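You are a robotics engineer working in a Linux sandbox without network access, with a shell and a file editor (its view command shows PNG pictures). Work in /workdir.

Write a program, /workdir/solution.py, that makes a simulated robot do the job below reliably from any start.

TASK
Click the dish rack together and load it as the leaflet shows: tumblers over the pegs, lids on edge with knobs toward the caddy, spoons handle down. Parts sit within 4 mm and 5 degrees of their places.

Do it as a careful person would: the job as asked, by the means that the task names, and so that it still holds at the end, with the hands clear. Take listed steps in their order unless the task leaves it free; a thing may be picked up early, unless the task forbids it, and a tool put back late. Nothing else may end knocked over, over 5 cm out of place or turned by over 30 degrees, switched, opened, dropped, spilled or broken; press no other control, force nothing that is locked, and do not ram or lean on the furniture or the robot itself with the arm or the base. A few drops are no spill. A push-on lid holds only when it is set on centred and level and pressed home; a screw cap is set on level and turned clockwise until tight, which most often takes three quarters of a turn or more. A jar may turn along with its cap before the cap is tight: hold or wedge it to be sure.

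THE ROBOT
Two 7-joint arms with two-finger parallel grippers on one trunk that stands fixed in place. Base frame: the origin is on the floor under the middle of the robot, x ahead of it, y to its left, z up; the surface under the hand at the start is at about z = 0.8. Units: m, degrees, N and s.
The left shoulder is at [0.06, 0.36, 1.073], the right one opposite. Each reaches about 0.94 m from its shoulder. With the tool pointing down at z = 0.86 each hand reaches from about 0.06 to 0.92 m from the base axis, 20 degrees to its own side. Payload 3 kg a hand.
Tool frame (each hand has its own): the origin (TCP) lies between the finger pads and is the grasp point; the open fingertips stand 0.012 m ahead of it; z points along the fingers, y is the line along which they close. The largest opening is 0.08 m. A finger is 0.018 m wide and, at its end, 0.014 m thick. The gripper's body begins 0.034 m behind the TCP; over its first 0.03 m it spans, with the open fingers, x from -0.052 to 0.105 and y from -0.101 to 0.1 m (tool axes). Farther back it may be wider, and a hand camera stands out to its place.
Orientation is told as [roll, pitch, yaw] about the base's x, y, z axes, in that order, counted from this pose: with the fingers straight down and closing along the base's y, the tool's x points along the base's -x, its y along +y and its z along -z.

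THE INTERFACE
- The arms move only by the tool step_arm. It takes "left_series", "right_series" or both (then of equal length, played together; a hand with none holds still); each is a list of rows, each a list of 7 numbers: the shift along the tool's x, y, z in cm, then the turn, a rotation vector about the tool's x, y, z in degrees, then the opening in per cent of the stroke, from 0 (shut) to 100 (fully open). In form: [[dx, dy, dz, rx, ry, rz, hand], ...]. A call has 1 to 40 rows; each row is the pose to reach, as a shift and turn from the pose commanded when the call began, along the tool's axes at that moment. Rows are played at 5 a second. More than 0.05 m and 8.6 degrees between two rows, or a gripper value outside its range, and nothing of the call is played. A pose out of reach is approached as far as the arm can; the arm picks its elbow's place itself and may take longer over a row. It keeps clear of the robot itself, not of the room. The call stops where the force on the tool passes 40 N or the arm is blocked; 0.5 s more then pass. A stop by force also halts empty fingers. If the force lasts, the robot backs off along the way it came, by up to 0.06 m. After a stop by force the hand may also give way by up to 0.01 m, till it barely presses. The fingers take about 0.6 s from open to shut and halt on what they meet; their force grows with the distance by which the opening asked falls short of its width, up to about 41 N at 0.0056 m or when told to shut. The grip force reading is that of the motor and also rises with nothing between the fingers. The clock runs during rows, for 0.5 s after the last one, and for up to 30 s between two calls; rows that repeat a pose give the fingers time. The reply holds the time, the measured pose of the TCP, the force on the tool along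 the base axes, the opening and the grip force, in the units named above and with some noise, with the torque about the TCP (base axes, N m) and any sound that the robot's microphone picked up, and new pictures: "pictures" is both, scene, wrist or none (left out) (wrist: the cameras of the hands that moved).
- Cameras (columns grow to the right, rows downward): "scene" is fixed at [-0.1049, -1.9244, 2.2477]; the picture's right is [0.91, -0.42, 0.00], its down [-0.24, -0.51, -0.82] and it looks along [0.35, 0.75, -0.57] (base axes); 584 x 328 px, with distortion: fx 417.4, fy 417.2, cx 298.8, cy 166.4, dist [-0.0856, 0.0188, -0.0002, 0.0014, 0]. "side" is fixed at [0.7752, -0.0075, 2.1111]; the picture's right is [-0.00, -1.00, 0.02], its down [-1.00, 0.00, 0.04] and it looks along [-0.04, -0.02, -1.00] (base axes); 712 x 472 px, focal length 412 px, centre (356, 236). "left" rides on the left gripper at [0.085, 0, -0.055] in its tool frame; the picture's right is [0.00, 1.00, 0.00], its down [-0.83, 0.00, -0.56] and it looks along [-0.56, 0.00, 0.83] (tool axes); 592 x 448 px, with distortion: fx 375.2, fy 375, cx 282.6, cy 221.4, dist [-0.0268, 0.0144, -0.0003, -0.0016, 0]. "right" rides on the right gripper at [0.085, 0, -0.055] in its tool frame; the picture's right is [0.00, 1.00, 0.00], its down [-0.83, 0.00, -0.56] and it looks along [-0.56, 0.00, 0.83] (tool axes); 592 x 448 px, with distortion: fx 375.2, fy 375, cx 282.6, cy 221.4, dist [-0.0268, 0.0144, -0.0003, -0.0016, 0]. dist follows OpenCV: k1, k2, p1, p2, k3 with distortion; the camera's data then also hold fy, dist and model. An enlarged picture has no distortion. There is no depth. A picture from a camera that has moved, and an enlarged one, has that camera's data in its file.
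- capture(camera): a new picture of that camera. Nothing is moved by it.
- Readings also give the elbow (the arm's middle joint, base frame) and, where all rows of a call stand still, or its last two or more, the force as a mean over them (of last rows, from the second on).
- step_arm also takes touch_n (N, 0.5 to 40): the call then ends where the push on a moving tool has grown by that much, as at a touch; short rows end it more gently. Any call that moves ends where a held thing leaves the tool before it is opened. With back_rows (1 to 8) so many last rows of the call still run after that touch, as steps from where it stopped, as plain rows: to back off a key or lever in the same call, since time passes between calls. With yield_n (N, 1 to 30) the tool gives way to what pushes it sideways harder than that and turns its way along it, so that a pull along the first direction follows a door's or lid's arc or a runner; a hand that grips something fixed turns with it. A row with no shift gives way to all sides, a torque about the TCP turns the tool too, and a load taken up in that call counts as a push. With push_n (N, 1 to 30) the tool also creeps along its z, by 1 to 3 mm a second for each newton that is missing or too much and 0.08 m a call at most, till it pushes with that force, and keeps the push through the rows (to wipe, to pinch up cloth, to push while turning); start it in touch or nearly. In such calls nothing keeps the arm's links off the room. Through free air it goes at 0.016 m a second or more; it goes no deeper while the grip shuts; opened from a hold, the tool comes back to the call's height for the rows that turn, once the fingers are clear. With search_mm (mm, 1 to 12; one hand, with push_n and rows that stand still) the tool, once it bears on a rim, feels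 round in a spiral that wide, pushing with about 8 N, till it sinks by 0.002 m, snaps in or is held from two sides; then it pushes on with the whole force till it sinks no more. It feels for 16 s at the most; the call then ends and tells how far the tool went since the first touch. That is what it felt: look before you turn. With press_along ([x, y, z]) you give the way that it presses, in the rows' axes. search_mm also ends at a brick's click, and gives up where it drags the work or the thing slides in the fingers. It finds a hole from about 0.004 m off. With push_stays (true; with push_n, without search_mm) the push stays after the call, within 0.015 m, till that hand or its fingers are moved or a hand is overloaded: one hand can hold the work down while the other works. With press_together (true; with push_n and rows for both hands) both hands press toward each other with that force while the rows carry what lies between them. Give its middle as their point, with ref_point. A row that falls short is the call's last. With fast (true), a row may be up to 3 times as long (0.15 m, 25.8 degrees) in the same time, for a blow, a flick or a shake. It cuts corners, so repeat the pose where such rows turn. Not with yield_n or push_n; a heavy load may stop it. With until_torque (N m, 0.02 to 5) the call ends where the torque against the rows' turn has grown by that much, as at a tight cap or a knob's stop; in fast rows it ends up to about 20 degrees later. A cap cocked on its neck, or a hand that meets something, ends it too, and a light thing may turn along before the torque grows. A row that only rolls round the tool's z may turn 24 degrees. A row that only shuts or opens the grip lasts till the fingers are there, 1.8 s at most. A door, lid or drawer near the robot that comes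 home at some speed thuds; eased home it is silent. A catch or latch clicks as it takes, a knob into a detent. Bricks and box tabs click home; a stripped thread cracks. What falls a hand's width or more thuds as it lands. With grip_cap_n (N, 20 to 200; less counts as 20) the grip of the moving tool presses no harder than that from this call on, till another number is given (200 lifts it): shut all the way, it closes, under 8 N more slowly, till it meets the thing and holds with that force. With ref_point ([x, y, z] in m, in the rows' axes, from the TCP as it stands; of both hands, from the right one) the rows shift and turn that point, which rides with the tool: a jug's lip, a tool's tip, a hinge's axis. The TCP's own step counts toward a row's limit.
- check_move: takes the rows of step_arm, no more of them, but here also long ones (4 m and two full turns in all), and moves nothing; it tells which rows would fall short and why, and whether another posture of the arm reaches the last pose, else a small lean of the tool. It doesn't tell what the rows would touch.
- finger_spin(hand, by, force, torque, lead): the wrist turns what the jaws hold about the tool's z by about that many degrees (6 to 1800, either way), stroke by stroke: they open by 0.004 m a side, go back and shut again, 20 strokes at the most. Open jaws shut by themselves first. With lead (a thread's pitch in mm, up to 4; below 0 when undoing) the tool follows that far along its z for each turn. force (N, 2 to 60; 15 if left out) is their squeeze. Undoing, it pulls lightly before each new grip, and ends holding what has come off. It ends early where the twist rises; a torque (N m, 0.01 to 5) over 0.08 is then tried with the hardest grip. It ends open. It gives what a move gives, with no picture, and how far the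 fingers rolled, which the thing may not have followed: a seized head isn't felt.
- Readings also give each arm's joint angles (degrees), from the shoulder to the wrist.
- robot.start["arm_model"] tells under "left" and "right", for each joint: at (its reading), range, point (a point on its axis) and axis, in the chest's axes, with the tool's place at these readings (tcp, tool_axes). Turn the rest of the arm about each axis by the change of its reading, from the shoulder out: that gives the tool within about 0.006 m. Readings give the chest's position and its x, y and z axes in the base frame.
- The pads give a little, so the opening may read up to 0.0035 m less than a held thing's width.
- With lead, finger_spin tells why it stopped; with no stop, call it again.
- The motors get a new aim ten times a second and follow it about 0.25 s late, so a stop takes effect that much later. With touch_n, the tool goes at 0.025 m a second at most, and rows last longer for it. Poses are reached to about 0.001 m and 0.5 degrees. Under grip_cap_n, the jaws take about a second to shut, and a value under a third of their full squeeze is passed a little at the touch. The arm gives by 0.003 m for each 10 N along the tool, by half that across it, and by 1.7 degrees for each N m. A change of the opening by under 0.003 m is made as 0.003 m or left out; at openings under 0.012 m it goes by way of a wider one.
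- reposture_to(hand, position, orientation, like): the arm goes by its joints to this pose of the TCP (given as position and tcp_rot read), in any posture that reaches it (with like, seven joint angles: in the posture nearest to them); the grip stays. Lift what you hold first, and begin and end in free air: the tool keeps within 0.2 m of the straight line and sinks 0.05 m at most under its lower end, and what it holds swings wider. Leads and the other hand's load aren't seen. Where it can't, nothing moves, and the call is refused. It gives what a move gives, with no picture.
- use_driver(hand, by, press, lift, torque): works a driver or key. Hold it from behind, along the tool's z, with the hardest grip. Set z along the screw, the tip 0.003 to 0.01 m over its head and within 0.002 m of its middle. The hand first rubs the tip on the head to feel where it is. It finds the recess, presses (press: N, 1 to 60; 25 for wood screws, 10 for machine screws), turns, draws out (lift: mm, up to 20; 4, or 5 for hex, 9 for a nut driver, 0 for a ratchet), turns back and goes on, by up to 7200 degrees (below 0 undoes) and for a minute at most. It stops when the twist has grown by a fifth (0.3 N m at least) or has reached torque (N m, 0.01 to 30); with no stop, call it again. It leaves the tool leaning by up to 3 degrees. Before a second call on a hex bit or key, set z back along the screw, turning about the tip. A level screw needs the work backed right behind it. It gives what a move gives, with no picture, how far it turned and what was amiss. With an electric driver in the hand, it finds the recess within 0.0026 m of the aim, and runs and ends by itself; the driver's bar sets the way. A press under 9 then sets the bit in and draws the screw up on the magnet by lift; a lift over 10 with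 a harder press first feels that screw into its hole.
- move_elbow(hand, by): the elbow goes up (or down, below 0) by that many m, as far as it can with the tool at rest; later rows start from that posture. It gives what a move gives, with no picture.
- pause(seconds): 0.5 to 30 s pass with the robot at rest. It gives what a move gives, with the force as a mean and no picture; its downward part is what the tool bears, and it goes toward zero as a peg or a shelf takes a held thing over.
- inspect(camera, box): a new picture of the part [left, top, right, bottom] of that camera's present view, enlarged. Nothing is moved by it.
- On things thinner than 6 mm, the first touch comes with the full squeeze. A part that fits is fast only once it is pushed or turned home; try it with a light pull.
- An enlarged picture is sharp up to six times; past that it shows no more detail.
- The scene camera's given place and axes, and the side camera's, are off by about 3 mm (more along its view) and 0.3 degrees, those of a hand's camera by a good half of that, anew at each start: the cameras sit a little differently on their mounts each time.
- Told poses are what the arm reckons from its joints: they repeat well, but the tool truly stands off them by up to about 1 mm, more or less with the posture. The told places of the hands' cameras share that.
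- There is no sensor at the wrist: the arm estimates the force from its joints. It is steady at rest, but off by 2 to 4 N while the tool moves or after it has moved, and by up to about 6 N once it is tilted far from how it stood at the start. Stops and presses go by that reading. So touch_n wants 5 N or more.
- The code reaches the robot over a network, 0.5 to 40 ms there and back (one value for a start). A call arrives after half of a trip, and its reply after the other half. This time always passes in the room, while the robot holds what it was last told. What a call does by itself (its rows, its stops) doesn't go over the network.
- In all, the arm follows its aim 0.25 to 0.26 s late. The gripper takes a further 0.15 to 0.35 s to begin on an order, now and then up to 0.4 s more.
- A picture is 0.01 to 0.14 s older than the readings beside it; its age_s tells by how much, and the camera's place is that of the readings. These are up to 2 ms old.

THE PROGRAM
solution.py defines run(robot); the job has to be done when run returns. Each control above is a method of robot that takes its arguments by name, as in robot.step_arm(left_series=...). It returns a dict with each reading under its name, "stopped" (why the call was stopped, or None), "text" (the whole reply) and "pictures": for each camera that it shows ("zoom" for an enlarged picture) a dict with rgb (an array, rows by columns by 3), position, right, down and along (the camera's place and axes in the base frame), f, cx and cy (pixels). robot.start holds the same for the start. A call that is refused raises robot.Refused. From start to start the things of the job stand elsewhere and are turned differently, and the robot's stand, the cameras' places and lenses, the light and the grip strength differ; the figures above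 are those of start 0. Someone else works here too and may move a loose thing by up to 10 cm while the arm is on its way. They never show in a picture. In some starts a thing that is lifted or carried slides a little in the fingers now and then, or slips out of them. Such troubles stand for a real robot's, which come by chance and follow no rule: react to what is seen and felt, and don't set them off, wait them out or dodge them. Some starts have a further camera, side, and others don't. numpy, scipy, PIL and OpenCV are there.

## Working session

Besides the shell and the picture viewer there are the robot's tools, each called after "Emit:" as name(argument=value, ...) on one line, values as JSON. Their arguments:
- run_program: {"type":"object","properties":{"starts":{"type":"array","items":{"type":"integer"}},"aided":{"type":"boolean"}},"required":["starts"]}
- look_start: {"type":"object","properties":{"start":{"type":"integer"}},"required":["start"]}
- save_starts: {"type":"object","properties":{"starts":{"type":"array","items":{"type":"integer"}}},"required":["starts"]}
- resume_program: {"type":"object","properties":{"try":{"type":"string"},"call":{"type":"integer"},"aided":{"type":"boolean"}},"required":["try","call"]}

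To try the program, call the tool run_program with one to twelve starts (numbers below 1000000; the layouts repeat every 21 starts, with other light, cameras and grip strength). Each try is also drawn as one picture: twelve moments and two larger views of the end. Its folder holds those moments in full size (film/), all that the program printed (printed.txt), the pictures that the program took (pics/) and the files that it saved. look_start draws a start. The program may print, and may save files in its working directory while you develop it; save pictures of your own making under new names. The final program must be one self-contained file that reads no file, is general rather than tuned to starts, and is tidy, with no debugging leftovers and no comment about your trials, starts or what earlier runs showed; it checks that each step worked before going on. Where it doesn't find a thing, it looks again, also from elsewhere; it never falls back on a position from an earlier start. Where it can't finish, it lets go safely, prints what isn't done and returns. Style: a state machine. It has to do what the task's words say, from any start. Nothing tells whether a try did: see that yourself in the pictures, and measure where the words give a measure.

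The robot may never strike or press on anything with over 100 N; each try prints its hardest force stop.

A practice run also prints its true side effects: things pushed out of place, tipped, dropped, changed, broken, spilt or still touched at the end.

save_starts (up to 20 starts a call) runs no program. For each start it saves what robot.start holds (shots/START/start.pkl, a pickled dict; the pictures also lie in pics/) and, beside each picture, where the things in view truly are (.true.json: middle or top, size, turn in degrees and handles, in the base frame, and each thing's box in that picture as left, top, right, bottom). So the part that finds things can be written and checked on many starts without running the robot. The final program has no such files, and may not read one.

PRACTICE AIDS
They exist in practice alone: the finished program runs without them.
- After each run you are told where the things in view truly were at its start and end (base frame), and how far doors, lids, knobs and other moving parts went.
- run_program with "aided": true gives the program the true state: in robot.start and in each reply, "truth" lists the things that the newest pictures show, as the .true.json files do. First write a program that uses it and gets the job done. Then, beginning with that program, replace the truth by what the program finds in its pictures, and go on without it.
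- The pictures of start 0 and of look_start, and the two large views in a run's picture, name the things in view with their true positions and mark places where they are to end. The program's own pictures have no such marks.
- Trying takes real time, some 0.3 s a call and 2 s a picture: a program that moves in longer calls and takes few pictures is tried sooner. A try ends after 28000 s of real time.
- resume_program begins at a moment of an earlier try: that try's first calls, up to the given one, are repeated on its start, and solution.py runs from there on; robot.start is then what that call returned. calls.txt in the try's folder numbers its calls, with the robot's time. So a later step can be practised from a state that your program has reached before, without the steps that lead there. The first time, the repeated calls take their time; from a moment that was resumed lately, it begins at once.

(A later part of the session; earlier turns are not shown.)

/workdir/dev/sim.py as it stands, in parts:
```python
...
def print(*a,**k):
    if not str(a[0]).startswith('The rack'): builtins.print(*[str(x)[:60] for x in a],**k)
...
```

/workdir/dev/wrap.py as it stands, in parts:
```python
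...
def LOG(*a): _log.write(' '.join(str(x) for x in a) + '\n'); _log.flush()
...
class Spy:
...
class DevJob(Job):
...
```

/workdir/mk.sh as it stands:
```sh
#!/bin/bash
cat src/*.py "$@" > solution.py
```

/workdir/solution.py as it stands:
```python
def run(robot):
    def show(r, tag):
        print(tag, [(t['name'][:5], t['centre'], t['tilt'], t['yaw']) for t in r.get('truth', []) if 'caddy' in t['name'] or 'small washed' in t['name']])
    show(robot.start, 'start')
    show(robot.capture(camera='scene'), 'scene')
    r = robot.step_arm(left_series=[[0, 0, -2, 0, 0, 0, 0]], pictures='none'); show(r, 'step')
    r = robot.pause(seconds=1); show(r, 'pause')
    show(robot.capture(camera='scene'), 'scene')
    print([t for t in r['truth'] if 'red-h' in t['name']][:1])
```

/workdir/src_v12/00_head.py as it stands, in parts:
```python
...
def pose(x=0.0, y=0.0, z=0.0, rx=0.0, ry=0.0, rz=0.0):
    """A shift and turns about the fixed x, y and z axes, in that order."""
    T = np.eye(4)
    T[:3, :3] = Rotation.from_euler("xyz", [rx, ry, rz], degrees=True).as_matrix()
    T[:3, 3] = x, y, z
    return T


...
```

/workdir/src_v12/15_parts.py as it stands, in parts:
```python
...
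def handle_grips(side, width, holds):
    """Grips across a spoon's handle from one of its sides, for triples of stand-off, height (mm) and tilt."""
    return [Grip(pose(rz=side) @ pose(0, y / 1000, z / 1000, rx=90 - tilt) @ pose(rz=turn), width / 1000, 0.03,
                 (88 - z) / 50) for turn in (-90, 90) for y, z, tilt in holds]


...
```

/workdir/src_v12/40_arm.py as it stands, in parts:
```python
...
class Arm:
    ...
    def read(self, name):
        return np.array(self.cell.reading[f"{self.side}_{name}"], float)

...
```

```bash
cd /workdir && cat > dev/track.py <<'EOF'

# ---- practice only: log how the things in the basket truly move from call to call
_get = Spy.__getattr__
TRACK = {'on': False, 'last': set()}
def _tracked(s, name):
    f = _get(s, name)
    def g(**kw):
        l = f(**kw)
        if TRACK['on'] and 'truth' in l:
            truth = s._r.capture(camera='scene')['truth'] if name == 'capture' else l['truth']
            if name == 'capture': s.n += 1
            now = {(t['name'][:5], *[round(1000 * x) for x in t['centre']], t['tilt'], round(t['yaw'])) for t in truth
                   if 0.97 < t['centre'][2] < 1.075 and abs(t['centre'][0] - 0.76) < 0.15 and -0.38 < t['centre'][1] < 0.12}
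            if now - TRACK['last']: LOG('      TRUE', s.n, name[:4], *sorted(now - TRACK['last']))
            TRACK['last'] = now
        return l
    return g
Spy.__getattr__ = _tracked
_choose2 = DevJob.choose
def choose2(s):
    TRACK['on'] = bool(s.seats[9].thing)
    if not s.seat: print('END', *sorted(t for t in TRACK['last'] if t[0] != 'rack '))
    return _choose2(s)
choose2.__name__ = 'choose'; DevJob.choose = choose2
SKIP = lambda job: [f'tumbler {n}' for n in range(1, 7)]
EOF
cat > dev/e40.py <<'EOF'

_init = DevJob.__init__
def init(s, robot):
    _init(s, robot)
    variant = int(abs(robot.start['left_position'][0]) * 1e4) % 2
    print('variant', variant)
    if variant:
        SPOON.grips[:] = handle_grips(0, 12, ((9, 92, 0), (9, 50, 0), (12, 50, 30), (12, 25, 30), (12, 70, -30)))
        for seat in s.seats[-5:]:
            seat.entries = [pose(z=z, rz=turn) for z, turn in ((0.0015, 0), (0.0015, -10), (0.0015, -20), (0.014, -21), (0.014, -34))]
DevJob.__init__ = init
EOF
./mk.sh dev/wrap.py dev/drop.py dev/track.py dev/e40.py; cat src/30_kin.py | sed -n 1,45p; cat dev/sim.py | head -60
```

```text
# ---------------------------------------------------------------- arm model

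def balls(radius, xs, ys, zs):
    return np.array([(x, y, z, radius) for x in xs for y in ys for z in zs], float) / 1000


FINGER = np.vstack([balls(5, (-4, 4), (5, 9), (7, -1, -9)), balls(10, (0,), (12,), (-18,)),
                    balls(12, (0,), (14,), (-28,))])
PALM = np.vstack([balls(21, (0,), range(-80, 81, 20), (-55, -84)), balls(8, (-12, 12), range(-92, 93, 23), (-42,)),
                  balls(13, (-40,), (-6, 6), (-55, -68)), balls(21, (93,), (0,), (-64,)),
                  balls(15, (70,), (0,), (-78,)), balls(15, (46,), (0,), (-88,)),
                  balls(46, (0,), (0,), (-130, -165, -210, -250)), balls(28, (0,), (62,), (-130,)),
                  balls(28, (-15,), (-65,), (-125,))])
CAMERA = pose(0.085, 0, -0.055, ry=-34.2) @ pose(rz=90)
HAND = np.vstack([FINGER, FINGER * (1, -1, 1, 1), PALM])
SPREAD = np.outer(np.repeat([0.5, -0.5, 0], [len(FINGER), len(FINGER), len(PALM)]), (0, 1, 0))


def hand_balls(T, opening):
    """Centres and radii of balls that fill the gripper, its camera and the wrist."""
    return carry(T, HAND[:, :3] + SPREAD * np.asarray(opening)[..., None, None]), HAND[:, 3]


class Chain:
    """Kinematics of one arm, for many postures at once."""

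    def __init__(self, model, chest):
        self.at = np.array(model["at"], float)
        self.low, self.high = np.array(model["range"], float).T
        self.points = carry(chest, model["point"])
        self.axes = unit(np.array(model["axis"]) @ chest[:3, :3].T)
        self.tcp = np.eye(4)
        self.tcp[:3, :3] = Rotation.from_matrix(np.array(model["tool_axes"]).T).as_matrix()
        self.tcp[:3, 3] = model["tcp"]
        self.tcp = chest @ self.tcp
        self.cross = np.array([np.cross(np.eye(3), axis) for axis in self.axes])
        self.shoulder = self.points[0]

    def forward(self, q):
        """Tool poses, and the point and axis of every joint."""
        turn = np.radians(np.atleast_2d(q) - self.at)
        R, p = np.tile(np.eye(3), (len(turn), 1, 1)), np.zeros((len(turn), 3))
        points, axes = np.empty((len(turn), 7, 3)), np.empty((len(turn), 7, 3))
# kinematic dry run of the whole job on a surveyed layout
exec(open('dev/fake.py').read())
kinds={k.name:k for k in list(globals().values()) if isinstance(k,Kind)}
class Kin:
    class Refused(Exception): pass
    def __init__(s,start): s.start=start; s.l=dict(start); s.job=None; s.calls=0; s.travel=0
    def arm(s,h): return [a for a in s.job.cell.arms if a.side==h][0]
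    def put(s,h,q):
        T=s.arm(h).chain.forward(q)[0][0]; s.l=dict(s.l); s.l.update({h+'_position':T[:3,3],h+'_tcp_rot':roll_pitch_yaw(T),h+'_joint angles':q,'stopped':None,'text':'snap'}); s.calls+=1; return s.l
    def reposture_to(s,hand,position,orientation,like): s.travel+=1; a=s.arm(hand); s.top=max(getattr(s,'top',0),a.chain.forward(np.linspace(a.q,like,10))[0][:,2,3].max()); return s.put(hand,np.array(like))
    def step_arm(s,**kw):
        h='left' if 'left_series' in kw else 'right'; a=s.arm(h); T0=a.T; q=a.q[None]
        for r in kw[h+'_series']:
            q,c=a.chain.solve((T0@twist(np.r_[np.array(r[:3])/100,np.radians(r[3:6])]))[None],q,8)
            if not np.isfinite(c[0]): print('   IK short',h)
        s.put(h,q[0]); s.l[h+'_grip_width']=r[6]/1250 if r[6] else s.job.move.grip.width; return s.l
def fit(views,guesses,*a,**k): return [Match(np.eye(4),1.0,1.0) for g in guesses]
Arm.look=lambda s:None
class Dry(Job):
    def survey(s):
        if s.surveys: return s.finish
        s.surveys=1
        for a in s.cell.arms: s.cell.reading=s.cell.robot.put(a.side,a.home)
        return s.choose
    def carry(s):
        r=s.cell.robot; r.top=0; n=r.travel; x=Job.carry(s); s.log.append('h%d:%d'%(r.top*100-80,r.travel-n)) if len(sys.argv)<3 else 0; return x
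    def approach(s):
        m=s.move; s.log.append(f"{s.seat.name[:3]}{'P' if s.parks else ''}:{m.arm.side[0]}{[g is m.grip for g in [*m.thing.kind.grips,*m.thing.kind.spares]].index(True)}/{m.cost:.0f}"+(f'@{m.end[0,3]:.2f},{m.end[1,3]:.2f},{heading(m.end):.0f}' if s.parks or not s.seat.carrier else ''))
        return Job.approach(s)
    def finish(s):
        if s.seat:
            k=s.seat.kind; th=[t for t in s.cell.things if t.kind is k and t not in s.rack][0]
            for a in s.cell.arms if len(sys.argv)<3 else ():
                print('   why',s.seat.name,a.side,a.visits(th,k.grips,k.alike([th.T]))[0].min(1).round(0),a.visits(th,k.grips,k.alike([s.seat.T@s.seat.entries[0]]))[0].min(1).round(0) if s.seat.carrier else '')
            pickle.dump([(t.kind.name,t.T) for t in s.cell.things],open(f'/tmp/stuck{n}.pkl','wb'))
    def post_watcher(s,*a):
        o=s.move.arm.other; q=o.q; Job.post_watcher(s,*a)
        if np.allclose(q,o.q): s.log.append('NOWATCH')
import builtins
def print(*a,**k):
    if not str(a[0]).startswith('The rack'): builtins.print(*[str(x)[:60] for x in a],**k)
for n in map(int,sys.argv[1:]):
    d=pickle.load(open(f'sv/{n}.pkl','rb')); r=Kin(d['start']); j=r.job=Dry(r); j.log=[]; t=time.time()
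    j.cell.things=th=[Thing(kinds[k],T) for k,T in pickle.load(open(f'sv/found{n}.pkl','rb'))]
    p=[x for x in th if x.kind is PANEL]; th.append(Thing(HOLDER,pose(*(p[0].middle+p[1].middle)[:2]/2,TABLE,rz=heading(p[0].T))))
    j.run(); print(n,'%.0fs'%(time.time()-t),r.calls,r.travel,*[x for x in j.log if len(sys.argv)<3 or '@' in x or '/' not in x or float(x.split('/')[1])>(7 if 'spo' in x else 4)],flush=True)
```

```bash
cd /workdir && cat > dev/track.py <<'EOF'

# ---- practice only: log how the things in the basket truly move from call to call
_get = Spy.__getattr__
TRACK = {'on': False, 'last': {}}
def _tracked(s, name):
    f = _get(s, name)
    def g(**kw):
        l = f(**kw)
        if TRACK['on'] and 'truth' in l:
            now = {(t['name'][:5], *[round(1000 * x) for x in t['centre']], t['tilt'], round(t['yaw'])) for t in l['truth']
                   if 0.97 < t['centre'][2] < 1.06 and abs(t['centre'][0] - 0.76) < 0.15 and -0.38 < t['centre'][1] < 0.12}
            last = TRACK['last']; new = sorted(t for t in now if t not in last.values())
            for t in new:
                key = next((k for k, o in last.items() if o[0] == t[0] and norm(np.subtract(o[1:3], t[1:3])) < 19), len(last))
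                last[key] = t
            if new: LOG('      TRUE', s.n, name[:4], *new, '(%d listed)' % len(l['truth']))
        return l
    return g
Spy.__getattr__ = _tracked
_finish = DevJob.finish
def finish2(s):
    for c in ('left', 'right', 'scene'): s.cell.robot.capture(camera=c)
    print('END', *[' '.join(map(str, t[1:5])) + ';' for t in TRACK['last'].values() if t[0][:3] in ('sma', 'red', 'lar')])
    return _finish(s)
finish2.__name__ = 'finish'; DevJob.finish = finish2
_choose2 = DevJob.choose
def choose2(s):
    TRACK['on'] = bool(s.seats[9].thing)
    return _choose2(s)
choose2.__name__ = 'choose'; DevJob.choose = choose2
SKIP = lambda job: [f'tumbler {n}' for n in range(1, 7)]
EOF
./mk.sh dev/wrap.py dev/drop.py dev/track.py dev/e40.py; python -c "import ast;ast.parse(open('solution.py').read())"
```

```text
(no output)
```

Emit:
run_program(starts=[329,330,331,335,338,341,320,323,325,327,328,336], aided=true)

```text
start 329: the program ran to its end; ended at 712 s after 465 calls; force stops 0; side effects: none; picture: runs/053_start329/film.png
truly, at the start (base frame, m): rack base middle [0.807, -0.172, 0.829], turned -7.0 degrees; small tumbler middle [0.468, -0.446, 0.844], turned -91.0 degrees; small tumbler middle [0.467, -0.551, 0.844], turned -91.0 degrees; small tumbler middle [0.465, -0.656, 0.844], turned -91.0 degrees; small tumbler middle [0.563, -0.447, 0.844], turned -91.0 degrees; small tumbler middle [0.562, -0.552, 0.844], turned -91.0 degrees; small tumbler middle [0.56, -0.657, 0.844], turned -91.0 degrees; rack basket middle [0.868, 0.288, 0.837], turned -166.0 degrees; large washed lid middle [0.85, -0.49, 0.823], turned -180.0 degrees; large washed lid middle [0.856, -0.706, 0.823], turned 178.0 degrees; small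 washed lid middle [0.689, -0.489, 0.823], turned 93.0 degrees; small washed lid middle [0.693, -0.753, 0.823], turned -96.0 degrees; spoon caddy middle [0.547, 0.389, 0.842], turned -179.0 degrees; red-handled spoon middle [0.488, -0.022, 0.805], turned 82.0 degrees; red-handled spoon middle [0.534, -0.089, 0.805], turned 87.0 degrees; red-handled spoon middle [0.553, -0.149, 0.805], turned 94.0 degrees
truly, at the end (base frame, m): rack base middle [0.772, -0.13, 0.829], turned 0.0 degrees; small tumbler middle [0.468, -0.446, 0.844], turned -91.0 degrees; small tumbler middle [0.467, -0.551, 0.844], turned -91.0 degrees; small tumbler middle [0.465, -0.656, 0.844], turned -91.0 degrees; small tumbler middle [0.563, -0.447, 0.844], turned -91.0 degrees; small tumbler middle [0.562, -0.552, 0.844], turned -91.0 degrees; small tumbler middle [0.56, -0.657, 0.844], turned -91.0 degrees; rack basket middle [0.772, -0.131, 0.979], turned -180.0 degrees; large washed lid middle [0.772, -0.008, 1.039], turned -165.0 degrees; large washed lid middle [0.773, -0.077, 1.04], turned -178.0 degrees; small washed lid middle [0.772, -0.146, 1.023], turned -3.0 degrees; small washed lid middle [0.772, -0.216, 1.023], turned 166.0 degrees; spoon caddy middle [0.773, -0.287, 1.003], turned 180.0 degrees; red-handled spoon middle [0.732, -0.279, 1.045], turned 180.0 degrees; red-handled spoon middle [0.772, -0.286, 1.045], turned -180.0 degrees; red-handled spoon middle [0.852, -0.286, 1.045], turned 170.0 degrees
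variant 0
survey 1 missing []
END 772 -8 1039 95; 773 -77 1040 92; 772 -146 1023 91; 772 -216 1023 91; 852 -286 1045 0; 772 -286 1045 0; 732 -279 1045 5;
Not done: tumbler 1, tumbler 2, tumbler 3, tumbler 4, tumbler 5, tumbler 6
calls 457 sim 711.6 real 1363

start 330: the program ran to its end; ended at 714 s after 434 calls; force stops 0; side effects: none; picture: runs/053_start330/film.png
truly, at the start (base frame, m): rack base middle [0.775, -0.187, 0.829], turned -3.0 degrees; small tumbler middle [0.456, -0.512, 0.844], turned -87.0 degrees; small tumbler middle [0.461, -0.617, 0.844], turned -87.0 degrees; small tumbler middle [0.467, -0.722, 0.844], turned -87.0 degrees; small tumbler middle [0.551, -0.507, 0.844], turned -87.0 degrees; small tumbler middle [0.556, -0.612, 0.844], turned -87.0 degrees; small tumbler middle [0.562, -0.716, 0.844], turned -87.0 degrees; rack basket middle [0.839, 0.212, 0.837], turned 66.0 degrees; large washed lid middle [0.846, -0.506, 0.823], turned -87.0 degrees; large washed lid middle [0.856, -0.69, 0.823], turned -87.0 degrees; small washed lid middle [0.676, -0.52, 0.823], turned -87.0 degrees; small washed lid middle [0.685, -0.759, 0.823], turned 116.0 degrees; spoon caddy middle [0.517, 0.322, 0.842], turned -88.0 degrees; red-handled spoon middle [0.497, -0.079, 0.805], turned 83.0 degrees; red-handled spoon middle [0.508, -0.149, 0.805], turned 87.0 degrees; red-handled spoon middle [0.512, -0.2, 0.805], turned 90.0 degrees
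truly, at the end (base frame, m): rack base middle [0.76, -0.139, 0.829], turned 0.0 degrees; small tumbler middle [0.456, -0.512, 0.844], turned -87.0 degrees; small tumbler middle [0.461, -0.617, 0.844], turned -87.0 degrees; small tumbler middle [0.467, -0.722, 0.844], turned -87.0 degrees; small tumbler middle [0.551, -0.507, 0.844], turned -87.0 degrees; small tumbler middle [0.556, -0.612, 0.844], turned -87.0 degrees; small tumbler middle [0.562, -0.716, 0.844], turned -87.0 degrees; rack basket middle [0.761, -0.139, 0.979], turned 180.0 degrees; large washed lid middle [0.761, -0.015, 1.04], turned 180.0 degrees; large washed lid middle [0.76, -0.085, 1.04], turned 179.0 degrees; small washed lid middle [0.761, -0.154, 1.023], turned 179.0 degrees; small washed lid middle [0.761, -0.226, 1.022], turned -177.0 degrees; spoon caddy middle [0.76, -0.296, 1.003], turned 180.0 degrees; red-handled spoon middle [0.68, -0.293, 1.045], turned 180.0 degrees; red-handled spoon middle [0.718, -0.295, 1.045], turned -180.0 degrees; red-handled spoon middle [0.839, -0.295, 1.045], turned 170.0 degrees
variant 1
survey 1 missing []
END 761 -15 1040 91; 760 -85 1040 91; 761 -154 1023 91; 761 -226 1022 95; 839 -295 1045 0; 718 -295 1045 0; 680 -293 1045 0;
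Not done: tumbler 1, tumbler 2, tumbler 3, tumbler 4, tumbler 5, tumbler 6
calls 429 sim 713.9 real 1481

start 331: the program ran to its end; ended at 761 s after 453 calls; force stops 0; side effects: none; picture: runs/053_start331/film.png
truly, at the start (base frame, m): rack base middle [0.757, -0.117, 0.829], turned -177.0 degrees; small tumbler middle [0.462, -0.404, 0.844], turned -90.0 degrees; small tumbler middle [0.462, -0.509, 0.844], turned -90.0 degrees; small tumbler middle [0.463, -0.614, 0.844], turned -90.0 degrees; small tumbler middle [0.557, -0.404, 0.844], turned -90.0 degrees; small tumbler middle [0.557, -0.509, 0.844], turned -90.0 degrees; small tumbler middle [0.558, -0.614, 0.844], turned -90.0 degrees; rack basket middle [0.905, 0.289, 0.837], turned -4.0 degrees; large washed lid middle [0.852, -0.416, 0.823], turned -90.0 degrees; large washed lid middle [0.853, -0.601, 0.823], turned -90.0 degrees; small washed lid middle [0.682, -0.423, 0.823], turned -90.0 degrees; small washed lid middle [0.683, -0.588, 0.823], turned -90.0 degrees; spoon caddy middle [0.667, 0.406, 0.842], turned -75.0 degrees; red-handled spoon middle [0.492, 0.055, 0.805], turned 88.0 degrees; red-handled spoon middle [0.483, -0.016, 0.805], turned 90.0 degrees; red-handled spoon middle [0.536, -0.071, 0.805], turned 85.0 degrees
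truly, at the end (base frame, m): rack base middle [0.762, -0.101, 0.829], turned -180.0 degrees; small tumbler middle [0.462, -0.404, 0.844], turned -90.0 degrees; small tumbler middle [0.462, -0.509, 0.844], turned -90.0 degrees; small tumbler middle [0.463, -0.614, 0.844], turned -90.0 degrees; small tumbler middle [0.557, -0.404, 0.844], turned -90.0 degrees; small tumbler middle [0.557, -0.509, 0.844], turned -90.0 degrees; small tumbler middle [0.558, -0.614, 0.844], turned -90.0 degrees; rack basket middle [0.763, -0.102, 0.979], turned -179.0 degrees; large washed lid middle [0.761, 0.022, 1.04], turned -180.0 degrees; large washed lid middle [0.762, -0.048, 1.04], turned 180.0 degrees; small washed lid middle [0.763, -0.117, 1.023], turned 177.0 degrees; small washed lid middle [0.763, -0.187, 1.023], turned 88.0 degrees; spoon caddy middle [0.766, -0.258, 1.003], turned -179.0 degrees; red-handled spoon middle [0.684, -0.258, 1.045], turned -178.0 degrees; red-handled spoon middle [0.724, -0.258, 1.045], turned -179.0 degrees; red-handled spoon middle [0.764, -0.255, 1.045], turned -179.0 degrees
variant 1
survey 1 missing []
#295 jam caddy
END 761 22 1040 92; 762 -48 1040 91; 763 -117 1023 92; 763 -187 1023 91; 764 -255 1045 0; 724 -258 1045 0; 684 -258 1045 0;
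Not done: tumbler 1, tumbler 2, tumbler 3, tumbler 4, tumbler 5, tumbler 6
calls 453 sim 761.1 real 1532

start 335: the program ran to its end; ended at 833 s after 490 calls; force stops 0; side effects: none; picture: runs/053_start335/film.png
truly, at the start (base frame, m): rack base middle [0.781, -0.106, 0.829], turned 176.0 degrees; small tumbler middle [0.473, -0.395, 0.844], turned -90.0 degrees; small tumbler middle [0.473, -0.5, 0.844], turned -90.0 degrees; small tumbler middle [0.473, -0.605, 0.844], turned -90.0 degrees; small tumbler middle [0.568, -0.395, 0.844], turned -90.0 degrees; small tumbler middle [0.568, -0.5, 0.844], turned -90.0 degrees; small tumbler middle [0.568, -0.605, 0.844], turned -90.0 degrees; rack basket middle [0.907, 0.325, 0.837], turned -129.0 degrees; large washed lid middle [0.863, -0.41, 0.823], turned -90.0 degrees; large washed lid middle [0.844, -0.681, 0.823], turned 86.0 degrees; small washed lid middle [0.693, -0.415, 0.823], turned -90.0 degrees; small washed lid middle [0.682, -0.595, 0.823], turned 175.0 degrees; spoon caddy middle [0.525, 0.457, 0.842], turned -51.0 degrees; red-handled spoon middle [0.537, 0.036, 0.805], turned 85.0 degrees; red-handled spoon middle [0.541, -0.034, 0.805], turned 84.0 degrees; red-handled spoon middle [0.519, -0.114, 0.805], turned 88.0 degrees
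truly, at the end (base frame, m): rack base middle [0.761, -0.09, 0.829], turned -180.0 degrees; small tumbler middle [0.473, -0.395, 0.844], turned -90.0 degrees; small tumbler middle [0.473, -0.5, 0.844], turned -90.0 degrees; small tumbler middle [0.473, -0.605, 0.844], turned -90.0 degrees; small tumbler middle [0.568, -0.395, 0.844], turned -90.0 degrees; small tumbler middle [0.568, -0.5, 0.844], turned -90.0 degrees; small tumbler middle [0.568, -0.605, 0.844], turned -90.0 degrees; rack basket middle [0.76, -0.09, 0.979], turned -180.0 degrees; large washed lid middle [0.759, 0.034, 1.04], turned -180.0 degrees; large washed lid middle [0.76, -0.036, 1.04], turned -1.0 degrees; small washed lid middle [0.76, -0.105, 1.023], turned 180.0 degrees; small washed lid middle [0.761, -0.175, 1.023], turned -180.0 degrees; spoon caddy middle [0.762, -0.246, 1.003], turned 0.0 degrees; red-handled spoon middle [0.681, -0.245, 1.045], turned -179.0 degrees; red-handled spoon middle [0.721, -0.244, 1.045], turned -179.0 degrees; red-handled spoon middle [0.761, -0.244, 1.045], turned -179.0 degrees
variant 0
survey 1 missing []
  #251 heard: thud stopped (left hand): the held thing left
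#251 caddy carry: the caddy has left the hand
survey 2 missing []
#288 caddy PARK l34/9 scoop55 [497.0 432.6 818.7] [635.0 170.0 800.0]
END 759 34 1040 91; 760 -36 1040 92; 760 -105 1023 91; 761 -175 1023 91; 761 -244 1045 0; 721 -244 1045 0; 681 -245 1045 0;
Not done: tumbler 1, tumbler 2, tumbler 3, tumbler 4, tumbler 5, tumbler 6
calls 482 sim 833.5 real 1665

start 338: the program ran to its end; ended at 675 s after 429 calls; force stops 0; side effects: none; picture: runs/053_start338/film.png
truly, at the start (base frame, m): rack base middle [0.745, -0.072, 0.829], turned 171.0 degrees; small tumbler middle [0.46, -0.369, 0.844], turned -91.0 degrees; small tumbler middle [0.458, -0.474, 0.844], turned -91.0 degrees; small tumbler middle [0.456, -0.579, 0.844], turned -91.0 degrees; small tumbler middle [0.555, -0.371, 0.844], turned -91.0 degrees; small tumbler middle [0.553, -0.476, 0.844], turned -91.0 degrees; small tumbler middle [0.551, -0.581, 0.844], turned -91.0 degrees; rack basket middle [0.904, 0.353, 0.837], turned -160.0 degrees; large washed lid middle [0.849, -0.391, 0.823], turned -91.0 degrees; large washed lid middle [0.846, -0.576, 0.823], turned -91.0 degrees; small washed lid middle [0.679, -0.393, 0.823], turned -91.0 degrees; small washed lid middle [0.684, -0.633, 0.823], turned 10.0 degrees; spoon caddy middle [0.606, 0.473, 0.842], turned 0.0 degrees; red-handled spoon middle [0.486, 0.096, 0.805], turned 83.0 degrees; red-handled spoon middle [0.512, 0.024, 0.805], turned 95.0 degrees; red-handled spoon middle [0.512, -0.044, 0.805], turned 89.0 degrees
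truly, at the end (base frame, m): rack base middle [0.76, -0.081, 0.829], turned -180.0 degrees; small tumbler middle [0.46, -0.369, 0.844], turned -91.0 degrees; small tumbler middle [0.458, -0.474, 0.844], turned -91.0 degrees; small tumbler middle [0.456, -0.579, 0.844], turned -91.0 degrees; small tumbler middle [0.555, -0.371, 0.844], turned -91.0 degrees; small tumbler middle [0.553, -0.476, 0.844], turned -91.0 degrees; small tumbler middle [0.551, -0.581, 0.844], turned -91.0 degrees; rack basket middle [0.761, -0.08, 0.979], turned 180.0 degrees; large washed lid middle [0.761, 0.044, 1.04], turned 180.0 degrees; large washed lid middle [0.761, -0.026, 1.04], turned 179.0 degrees; small washed lid middle [0.761, -0.095, 1.023], turned 179.0 degrees; small washed lid middle [0.761, -0.165, 1.023], turned 0.0 degrees; spoon caddy middle [0.761, -0.237, 1.003], turned 0.0 degrees; red-handled spoon middle [0.68, -0.235, 1.045], turned -180.0 degrees; red-handled spoon middle [0.721, -0.236, 1.045], turned -179.0 degrees; red-handled spoon middle [0.761, -0.236, 1.045], turned 180.0 degrees
variant 1
survey 1 missing []
END 761 44 1040 91; 761 -26 1040 91; 761 -95 1023 91; 761 -165 1023 91; 761 -236 1045 0; 721 -236 1045 0; 680 -235 1045 0;
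Not done: tumbler 1, tumbler 2, tumbler 3, tumbler 4, tumbler 5, tumbler 6
calls 427 sim 674.6 real 1389

start 341: the program ran to its end; ended at 703 s after 425 calls; force stops 0; side effects: none; picture: runs/053_start341/film.png
truly, at the start (base frame, m): rack base middle [0.813, -0.056, 0.829], turned -79.0 degrees; small tumbler middle [0.463, -0.438, 0.844], turned -87.0 degrees; small tumbler middle [0.468, -0.543, 0.844], turned -87.0 degrees; small tumbler middle [0.474, -0.648, 0.844], turned -87.0 degrees; small tumbler middle [0.557, -0.433, 0.844], turned -87.0 degrees; small tumbler middle [0.563, -0.538, 0.844], turned -87.0 degrees; small tumbler middle [0.568, -0.643, 0.844], turned -87.0 degrees; rack basket middle [0.944, 0.343, 0.837], turned -57.0 degrees; large washed lid middle [0.848, -0.325, 0.822], turned 7.0 degrees; large washed lid middle [0.867, -0.662, 0.823], turned -171.0 degrees; small washed lid middle [0.683, -0.447, 0.823], turned -87.0 degrees; small washed lid middle [0.675, -0.626, 0.823], turned -175.0 degrees; spoon caddy middle [0.494, 0.451, 0.842], turned 52.0 degrees; red-handled spoon middle [0.495, 0.025, 0.805], turned 98.0 degrees; red-handled spoon middle [0.52, -0.048, 0.805], turned 94.0 degrees; red-handled spoon middle [0.507, -0.115, 0.805], turned 88.0 degrees
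truly, at the end (base frame, m): rack base middle [0.76, -0.061, 0.829], turned -176.0 degrees; small tumbler middle [0.463, -0.438, 0.844], turned -87.0 degrees; small tumbler middle [0.468, -0.543, 0.844], turned -87.0 degrees; small tumbler middle [0.474, -0.648, 0.844], turned -87.0 degrees; small tumbler middle [0.557, -0.433, 0.844], turned -87.0 degrees; small tumbler middle [0.563, -0.538, 0.844], turned -87.0 degrees; small tumbler middle [0.568, -0.643, 0.844], turned -87.0 degrees; rack basket middle [0.76, -0.061, 0.979], turned -176.0 degrees; large washed lid middle [0.752, 0.063, 1.04], turned -179.0 degrees; large washed lid middle [0.756, -0.007, 1.04], turned -175.0 degrees; small washed lid middle [0.761, -0.076, 1.023], turned -177.0 degrees; small washed lid middle [0.766, -0.146, 1.023], turned -177.0 degrees; spoon caddy middle [0.77, -0.216, 1.003], turned 4.0 degrees; red-handled spoon middle [0.691, -0.222, 1.045], turned -176.0 degrees; red-handled spoon middle [0.731, -0.219, 1.045], turned -176.0 degrees; red-handled spoon middle [0.77, -0.216, 1.045], turned -176.0 degrees
variant 1
survey 1 missing []
END 752 63 1040 91; 756 -7 1040 91; 761 -76 1023 91; 766 -146 1023 91; 770 -216 1045 0; 731 -219 1045 0; 691 -222 1045 0;
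Not done: tumbler 1, tumbler 2, tumbler 3, tumbler 4, tumbler 5, tumbler 6
calls 422 sim 702.7 real 1465

start 320: the program ran to its end; ended at 655 s after 421 calls; force stops 0; side effects: none; picture: runs/053_start320/film.png
truly, at the start (base frame, m): rack base middle [0.813, -0.056, 0.829], turned -79.0 degrees; small tumbler middle [0.463, -0.438, 0.844], turned -87.0 degrees; small tumbler middle [0.468, -0.543, 0.844], turned -87.0 degrees; small tumbler middle [0.474, -0.648, 0.844], turned -87.0 degrees; small tumbler middle [0.557, -0.433, 0.844], turned -87.0 degrees; small tumbler middle [0.563, -0.538, 0.844], turned -87.0 degrees; small tumbler middle [0.568, -0.643, 0.844], turned -87.0 degrees; rack basket middle [0.944, 0.343, 0.837], turned -57.0 degrees; large washed lid middle [0.848, -0.325, 0.822], turned 7.0 degrees; large washed lid middle [0.867, -0.662, 0.823], turned -171.0 degrees; small washed lid middle [0.683, -0.447, 0.823], turned -87.0 degrees; small washed lid middle [0.675, -0.626, 0.823], turned -175.0 degrees; spoon caddy middle [0.494, 0.451, 0.842], turned 52.0 degrees; red-handled spoon middle [0.495, 0.025, 0.805], turned 98.0 degrees; red-handled spoon middle [0.52, -0.048, 0.805], turned 94.0 degrees; red-handled spoon middle [0.507, -0.115, 0.805], turned 88.0 degrees
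truly, at the end (base frame, m): rack base middle [0.761, -0.05, 0.829], turned 0.0 degrees; small tumbler middle [0.463, -0.438, 0.844], turned -87.0 degrees; small tumbler middle [0.468, -0.543, 0.844], turned -87.0 degrees; small tumbler middle [0.474, -0.648, 0.844], turned -87.0 degrees; small tumbler middle [0.557, -0.433, 0.844], turned -87.0 degrees; small tumbler middle [0.563, -0.538, 0.844], turned -87.0 degrees; small tumbler middle [0.568, -0.643, 0.844], turned -87.0 degrees; rack basket middle [0.761, -0.05, 0.979], turned -180.0 degrees; large washed lid middle [0.761, 0.074, 1.04], turned 168.0 degrees; large washed lid middle [0.762, 0.004, 1.04], turned -179.0 degrees; small washed lid middle [0.762, -0.064, 1.023], turned 180.0 degrees; small washed lid middle [0.762, -0.136, 1.022], turned 177.0 degrees; spoon caddy middle [0.765, -0.203, 1.003], turned 0.0 degrees; red-handled spoon middle [0.684, -0.204, 1.045], turned -180.0 degrees; red-handled spoon middle [0.722, -0.202, 1.045], turned -180.0 degrees; red-handled spoon middle [0.762, -0.205, 1.045], turned -179.0 degrees
variant 0
survey 1 missing []
END 761 74 1040 92; 762 4 1040 92; 762 -64 1023 91; 762 -136 1022 94; 762 -205 1045 0; 722 -202 1045 0; 684 -204 1045 0;
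Not done: tumbler 1, tumbler 2, tumbler 3, tumbler 4, tumbler 5, tumbler 6
calls 417 sim 655.0 real 1353

start 323: the program ran to its end; ended at 980 s after 649 calls; force stops 0; side effects: none; picture: runs/053_start323/film.png
truly, at the start (base frame, m): rack base middle [0.726, -0.098, 0.829], turned -180.0 degrees; small tumbler middle [0.466, -0.378, 0.844], turned -92.0 degrees; small tumbler middle [0.463, -0.483, 0.844], turned -92.0 degrees; small tumbler middle [0.46, -0.588, 0.844], turned -92.0 degrees; small tumbler middle [0.561, -0.38, 0.844], turned -92.0 degrees; small tumbler middle [0.558, -0.485, 0.844], turned -92.0 degrees; small tumbler middle [0.555, -0.59, 0.844], turned -92.0 degrees; rack basket middle [0.814, 0.363, 0.837], turned 162.0 degrees; large washed lid middle [0.855, -0.404, 0.823], turned -92.0 degrees; large washed lid middle [0.85, -0.589, 0.823], turned -92.0 degrees; small washed lid middle [0.697, -0.37, 0.823], turned -7.0 degrees; small washed lid middle [0.68, -0.569, 0.823], turned -92.0 degrees; spoon caddy middle [0.565, 0.466, 0.842], turned -66.0 degrees; red-handled spoon middle [0.509, 0.036, 0.805], turned 82.0 degrees; red-handled spoon middle [0.509, -0.032, 0.805], turned 94.0 degrees; red-handled spoon middle [0.504, -0.105, 0.805], turned 93.0 degrees
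truly, at the end (base frame, m): rack base middle [0.761, -0.09, 0.829], turned -180.0 degrees; small tumbler middle [0.466, -0.378, 0.844], turned -92.0 degrees; small tumbler middle [0.463, -0.483, 0.844], turned -92.0 degrees; small tumbler middle [0.46, -0.588, 0.844], turned -92.0 degrees; small tumbler middle [0.561, -0.38, 0.844], turned -92.0 degrees; small tumbler middle [0.558, -0.485, 0.844], turned -92.0 degrees; small tumbler middle [0.555, -0.59, 0.844], turned -92.0 degrees; rack basket middle [0.761, -0.089, 0.979], turned -180.0 degrees; large washed lid middle [0.76, 0.036, 1.04], turned -180.0 degrees; large washed lid middle [0.761, -0.035, 1.04], turned 179.0 degrees; small washed lid middle [0.761, -0.104, 1.023], turned 178.0 degrees; small washed lid middle [0.762, -0.176, 1.02], turned 31.0 degrees; spoon caddy middle [0.762, -0.243, 1.003], turned -179.0 degrees; red-handled spoon middle [0.72, -0.243, 1.045], turned -179.0 degrees; red-handled spoon middle [0.761, -0.243, 1.045], turned -179.0 degrees; red-handled spoon middle [0.802, -0.243, 1.045], turned -179.0 degrees
variant 0
survey 1 missing []
#141 lid 1 approach: the large lid is no longer where it was
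survey 2 missing []
#433 spoon 5 choose: no arm can bring a spoon to its seat
survey 3 missing []
#470 spoon 5 choose: no arm can bring a spoon to its seat
survey 4 missing []
#504 spoon 5 choose: no arm can bring a spoon to its seat
survey 5 missing []
#538 spoon 5 choose: no arm can bring a spoon to its seat
survey 6 missing []
#574 spoon 5 choose: no arm can bring a spoon to its seat
survey 7 missing []
#608 spoon 5 choose: no arm can bring a spoon to its seat
survey 8 missing []
#642 spoon 5 choose: no arm can bring a spoon to its seat
END 760 36 1040 91; 761 -35 1040 92; 696 -371 982 88; 761 -104 1023 92; 762 -176 1020 100; 802 -243 1045 0; 761 -243 1045 0; 720 -243 1045 0;
Not done: tumbler 1, tumbler 2, tumbler 3, tumbler 4, tumbler 5, tumbler 6, spoon 5
calls 647 sim 980.2 real 1599

start 325: the program ran to its end; ended at 690 s after 413 calls; force stops 0; side effects: none; picture: runs/053_start325/film.png
truly, at the start (base frame, m): rack base middle [0.833, -0.039, 0.829], turned -104.0 degrees; small tumbler middle [0.45, -0.441, 0.844], turned -90.0 degrees; small tumbler middle [0.451, -0.546, 0.844], turned -90.0 degrees; small tumbler middle [0.452, -0.651, 0.844], turned -90.0 degrees; small tumbler middle [0.545, -0.44, 0.844], turned -90.0 degrees; small tumbler middle [0.546, -0.545, 0.844], turned -90.0 degrees; small tumbler middle [0.547, -0.65, 0.844], turned -90.0 degrees; rack basket middle [0.845, 0.35, 0.837], turned -176.0 degrees; large washed lid middle [0.86, -0.335, 0.822], turned -86.0 degrees; large washed lid middle [0.842, -0.637, 0.823], turned -90.0 degrees; small washed lid middle [0.7, -0.362, 0.823], turned 1.0 degrees; small washed lid middle [0.672, -0.624, 0.823], turned -90.0 degrees; spoon caddy middle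 [0.543, 0.402, 0.842], turned 81.0 degrees; red-handled spoon middle [0.509, 0.029, 0.805], turned 94.0 degrees; red-handled spoon middle [0.523, -0.045, 0.805], turned 95.0 degrees; red-handled spoon middle [0.525, -0.11, 0.805], turned 84.0 degrees
truly, at the end (base frame, m): rack base middle [0.76, -0.061, 0.829], turned -176.0 degrees; small tumbler middle [0.45, -0.441, 0.844], turned -90.0 degrees; small tumbler middle [0.451, -0.546, 0.844], turned -90.0 degrees; small tumbler middle [0.452, -0.651, 0.844], turned -90.0 degrees; small tumbler middle [0.545, -0.44, 0.844], turned -90.0 degrees; small tumbler middle [0.546, -0.545, 0.844], turned -90.0 degrees; small tumbler middle [0.547, -0.65, 0.844], turned -90.0 degrees; rack basket middle [0.761, -0.061, 0.979], turned -176.0 degrees; large washed lid middle [0.752, 0.063, 1.04], turned -175.0 degrees; large washed lid middle [0.757, -0.007, 1.04], turned -177.0 degrees; small washed lid middle [0.762, -0.078, 1.02], turned 94.0 degrees; small washed lid middle [0.767, -0.146, 1.023], turned 5.0 degrees; spoon caddy middle [0.772, -0.215, 1.003], turned 4.0 degrees; red-handled spoon middle [0.693, -0.221, 1.045], turned -176.0 degrees; red-handled spoon middle [0.734, -0.218, 1.045], turned -176.0 degrees; red-handled spoon middle [0.813, -0.212, 1.045], turned -175.0 degrees
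variant 0
survey 1 missing []
END 752 63 1040 91; 757 -7 1040 91; 700 -362 983 88; 762 -78 1020 100; 767 -146 1023 90; 813 -212 1045 0; 734 -218 1045 0; 693 -221 1045 0;
Not done: tumbler 1, tumbler 2, tumbler 3, tumbler 4, tumbler 5, tumbler 6
calls 413 sim 690.4 real 1465

start 327: the program ran to its end; ended at 707 s after 417 calls; force stops 0; side effects: none; picture: runs/053_start327/film.png
truly, at the start (base frame, m): rack base middle [0.738, -0.05, 0.829], turned 180.0 degrees; small tumbler middle [0.47, -0.35, 0.844], turned -88.0 degrees; small tumbler middle [0.473, -0.455, 0.844], turned -88.0 degrees; small tumbler middle [0.476, -0.56, 0.844], turned -88.0 degrees; small tumbler middle [0.565, -0.347, 0.844], turned -88.0 degrees; small tumbler middle [0.568, -0.452, 0.844], turned -88.0 degrees; small tumbler middle [0.571, -0.557, 0.844], turned -88.0 degrees; rack basket middle [0.907, 0.381, 0.837], turned -170.0 degrees; large washed lid middle [0.861, -0.354, 0.823], turned -88.0 degrees; large washed lid middle [0.866, -0.539, 0.823], turned -88.0 degrees; small washed lid middle [0.691, -0.364, 0.823], turned -88.0 degrees; small washed lid middle [0.699, -0.605, 0.823], turned 93.0 degrees; spoon caddy middle [0.55, 0.454, 0.842], turned -19.0 degrees; red-handled spoon middle [0.519, 0.115, 0.805], turned 99.0 degrees; red-handled spoon middle [0.52, 0.026, 0.805], turned 84.0 degrees; red-handled spoon middle [0.496, -0.057, 0.805], turned 92.0 degrees
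truly, at the end (base frame, m): rack base middle [0.76, -0.049, 0.829], turned -180.0 degrees; small tumbler middle [0.47, -0.35, 0.844], turned -88.0 degrees; small tumbler middle [0.473, -0.455, 0.844], turned -88.0 degrees; small tumbler middle [0.476, -0.56, 0.844], turned -88.0 degrees; small tumbler middle [0.565, -0.347, 0.844], turned -88.0 degrees; small tumbler middle [0.568, -0.452, 0.844], turned -88.0 degrees; small tumbler middle [0.571, -0.557, 0.844], turned -88.0 degrees; rack basket middle [0.761, -0.048, 0.979], turned -180.0 degrees; large washed lid middle [0.76, 0.076, 1.04], turned -180.0 degrees; large washed lid middle [0.761, 0.006, 1.04], turned 180.0 degrees; small washed lid middle [0.761, -0.063, 1.023], turned 179.0 degrees; small washed lid middle [0.761, -0.133, 1.023], turned -178.0 degrees; spoon caddy middle [0.763, -0.205, 1.003], turned -180.0 degrees; red-handled spoon middle [0.684, -0.197, 1.045], turned -180.0 degrees; red-handled spoon middle [0.723, -0.197, 1.045], turned -180.0 degrees; red-handled spoon middle [0.763, -0.197, 1.045], turned -179.0 degrees
variant 0
survey 1 missing []
END 760 76 1040 91; 761 6 1040 91; 691 -364 1026 88; 761 -63 1023 91; 761 -133 1023 91; 763 -197 1045 4; 723 -197 1045 5; 684 -197 1045 4; 803 -196 1045 5;
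Not done: tumbler 1, tumbler 2, tumbler 3, tumbler 4, tumbler 5, tumbler 6
calls 408 sim 706.6 real 1472

start 328: the program ran to its end; ended at 704 s after 427 calls; force stops 0; side effects: none; picture: runs/053_start328/film.png
truly, at the start (base frame, m): rack base middle [0.756, -0.013, 0.829], turned 6.0 degrees; small tumbler middle [0.453, -0.325, 0.844], turned -88.0 degrees; small tumbler middle [0.456, -0.43, 0.844], turned -88.0 degrees; small tumbler middle [0.459, -0.535, 0.844], turned -88.0 degrees; small tumbler middle [0.548, -0.322, 0.844], turned -88.0 degrees; small tumbler middle [0.551, -0.427, 0.844], turned -88.0 degrees; small tumbler middle [0.554, -0.532, 0.844], turned -88.0 degrees; rack basket middle [0.924, 0.425, 0.837], turned -44.0 degrees; large washed lid middle [0.843, -0.327, 0.823], turned -88.0 degrees; large washed lid middle [0.868, -0.585, 0.823], turned 180.0 degrees; small washed lid middle [0.673, -0.338, 0.823], turned -88.0 degrees; small washed lid middle [0.679, -0.503, 0.823], turned -88.0 degrees; spoon caddy middle [0.424, 0.364, 0.842], turned 93.0 degrees; red-handled spoon middle [0.522, 0.148, 0.805], turned 90.0 degrees; red-handled spoon middle [0.505, 0.091, 0.805], turned 83.0 degrees; red-handled spoon middle [0.495, 0.024, 0.805], turned 94.0 degrees
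truly, at the end (base frame, m): rack base middle [0.759, -0.029, 0.829], turned 1.0 degrees; small tumbler middle [0.453, -0.325, 0.844], turned -88.0 degrees; small tumbler middle [0.456, -0.43, 0.844], turned -88.0 degrees; small tumbler middle [0.459, -0.535, 0.844], turned -88.0 degrees; small tumbler middle [0.548, -0.322, 0.844], turned -88.0 degrees; small tumbler middle [0.551, -0.427, 0.844], turned -88.0 degrees; small tumbler middle [0.554, -0.532, 0.844], turned -88.0 degrees; rack basket middle [0.759, -0.029, 0.979], turned -180.0 degrees; large washed lid middle [0.758, 0.096, 1.04], turned -180.0 degrees; large washed lid middle [0.758, 0.026, 1.04], turned -179.0 degrees; small washed lid middle [0.759, -0.043, 1.023], turned 180.0 degrees; small washed lid middle [0.759, -0.114, 1.023], turned 3.0 degrees; spoon caddy middle [0.76, -0.185, 1.003], turned 0.0 degrees; red-handled spoon middle [0.68, -0.186, 1.045], turned -179.0 degrees; red-handled spoon middle [0.72, -0.184, 1.045], turned -179.0 degrees; red-handled spoon middle [0.761, -0.183, 1.045], turned -179.0 degrees
variant 0
survey 1 missing []
END 758 96 1040 91; 758 26 1040 91; 673 -339 1026 88; 759 -43 1023 91; 759 -114 1023 91; 761 -183 1045 0; 720 -184 1045 0; 681 -186 1045 0;
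Not done: tumbler 1, tumbler 2, tumbler 3, tumbler 4, tumbler 5, tumbler 6
calls 423 sim 704.5 real 1397

start 336: the program ran to its end; ended at 689 s after 448 calls; force stops 0; side effects: none; picture: runs/053_start336/film.png
truly, at the start (base frame, m): rack base middle [0.881, 0.0, 0.829], turned -80.0 degrees; small tumbler middle [0.47, -0.372, 0.844], turned -93.0 degrees; small tumbler middle [0.465, -0.477, 0.844], turned -93.0 degrees; small tumbler middle [0.46, -0.581, 0.844], turned -93.0 degrees; small tumbler middle [0.564, -0.376, 0.844], turned -93.0 degrees; small tumbler middle [0.56, -0.481, 0.844], turned -93.0 degrees; small tumbler middle [0.555, -0.586, 0.844], turned -93.0 degrees; rack basket middle [0.877, 0.356, 0.837], turned -93.0 degrees; large washed lid middle [0.859, -0.404, 0.823], turned -93.0 degrees; large washed lid middle [0.85, -0.589, 0.823], turned -93.0 degrees; small washed lid middle [0.691, -0.431, 0.823], turned -83.0 degrees; small washed lid middle [0.686, -0.593, 0.823], turned 11.0 degrees; spoon caddy middle [0.5, 0.463, 0.842], turned 51.0 degrees; red-handled spoon middle [0.528, 0.023, 0.805], turned 96.0 degrees; red-handled spoon middle [0.484, -0.047, 0.805], turned 91.0 degrees; red-handled spoon middle [0.545, -0.102, 0.805], turned 94.0 degrees
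truly, at the end (base frame, m): rack base middle [0.76, -0.018, 0.829], turned -4.0 degrees; small tumbler middle [0.47, -0.372, 0.844], turned -93.0 degrees; small tumbler middle [0.465, -0.477, 0.844], turned -93.0 degrees; small tumbler middle [0.46, -0.581, 0.844], turned -93.0 degrees; small tumbler middle [0.564, -0.376, 0.844], turned -93.0 degrees; small tumbler middle [0.56, -0.481, 0.844], turned -93.0 degrees; small tumbler middle [0.555, -0.586, 0.844], turned -93.0 degrees; rack basket middle [0.761, -0.018, 0.979], turned 176.0 degrees; large washed lid middle [0.769, 0.106, 1.04], turned 175.0 degrees; large washed lid middle [0.764, 0.037, 1.04], turned 175.0 degrees; small washed lid middle [0.76, -0.032, 1.023], turned 174.0 degrees; small washed lid middle [0.755, -0.102, 1.023], turned -4.0 degrees; spoon caddy middle [0.75, -0.172, 1.003], turned -4.0 degrees; red-handled spoon middle [0.71, -0.169, 1.045], turned 177.0 degrees; red-handled spoon middle [0.749, -0.172, 1.045], turned 177.0 degrees; red-handled spoon middle [0.83, -0.177, 1.045], turned 176.0 degrees
variant 1
survey 1 missing []
END 769 106 1040 91; 764 37 1040 91; 760 -32 1023 91; 755 -102 1023 90; 830 -177 1045 0; 749 -172 1045 0; 710 -169 1045 0;
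Not done: tumbler 1, tumbler 2, tumbler 3, tumbler 4, tumbler 5, tumbler 6
calls 447 sim 688.8 real 1424
```

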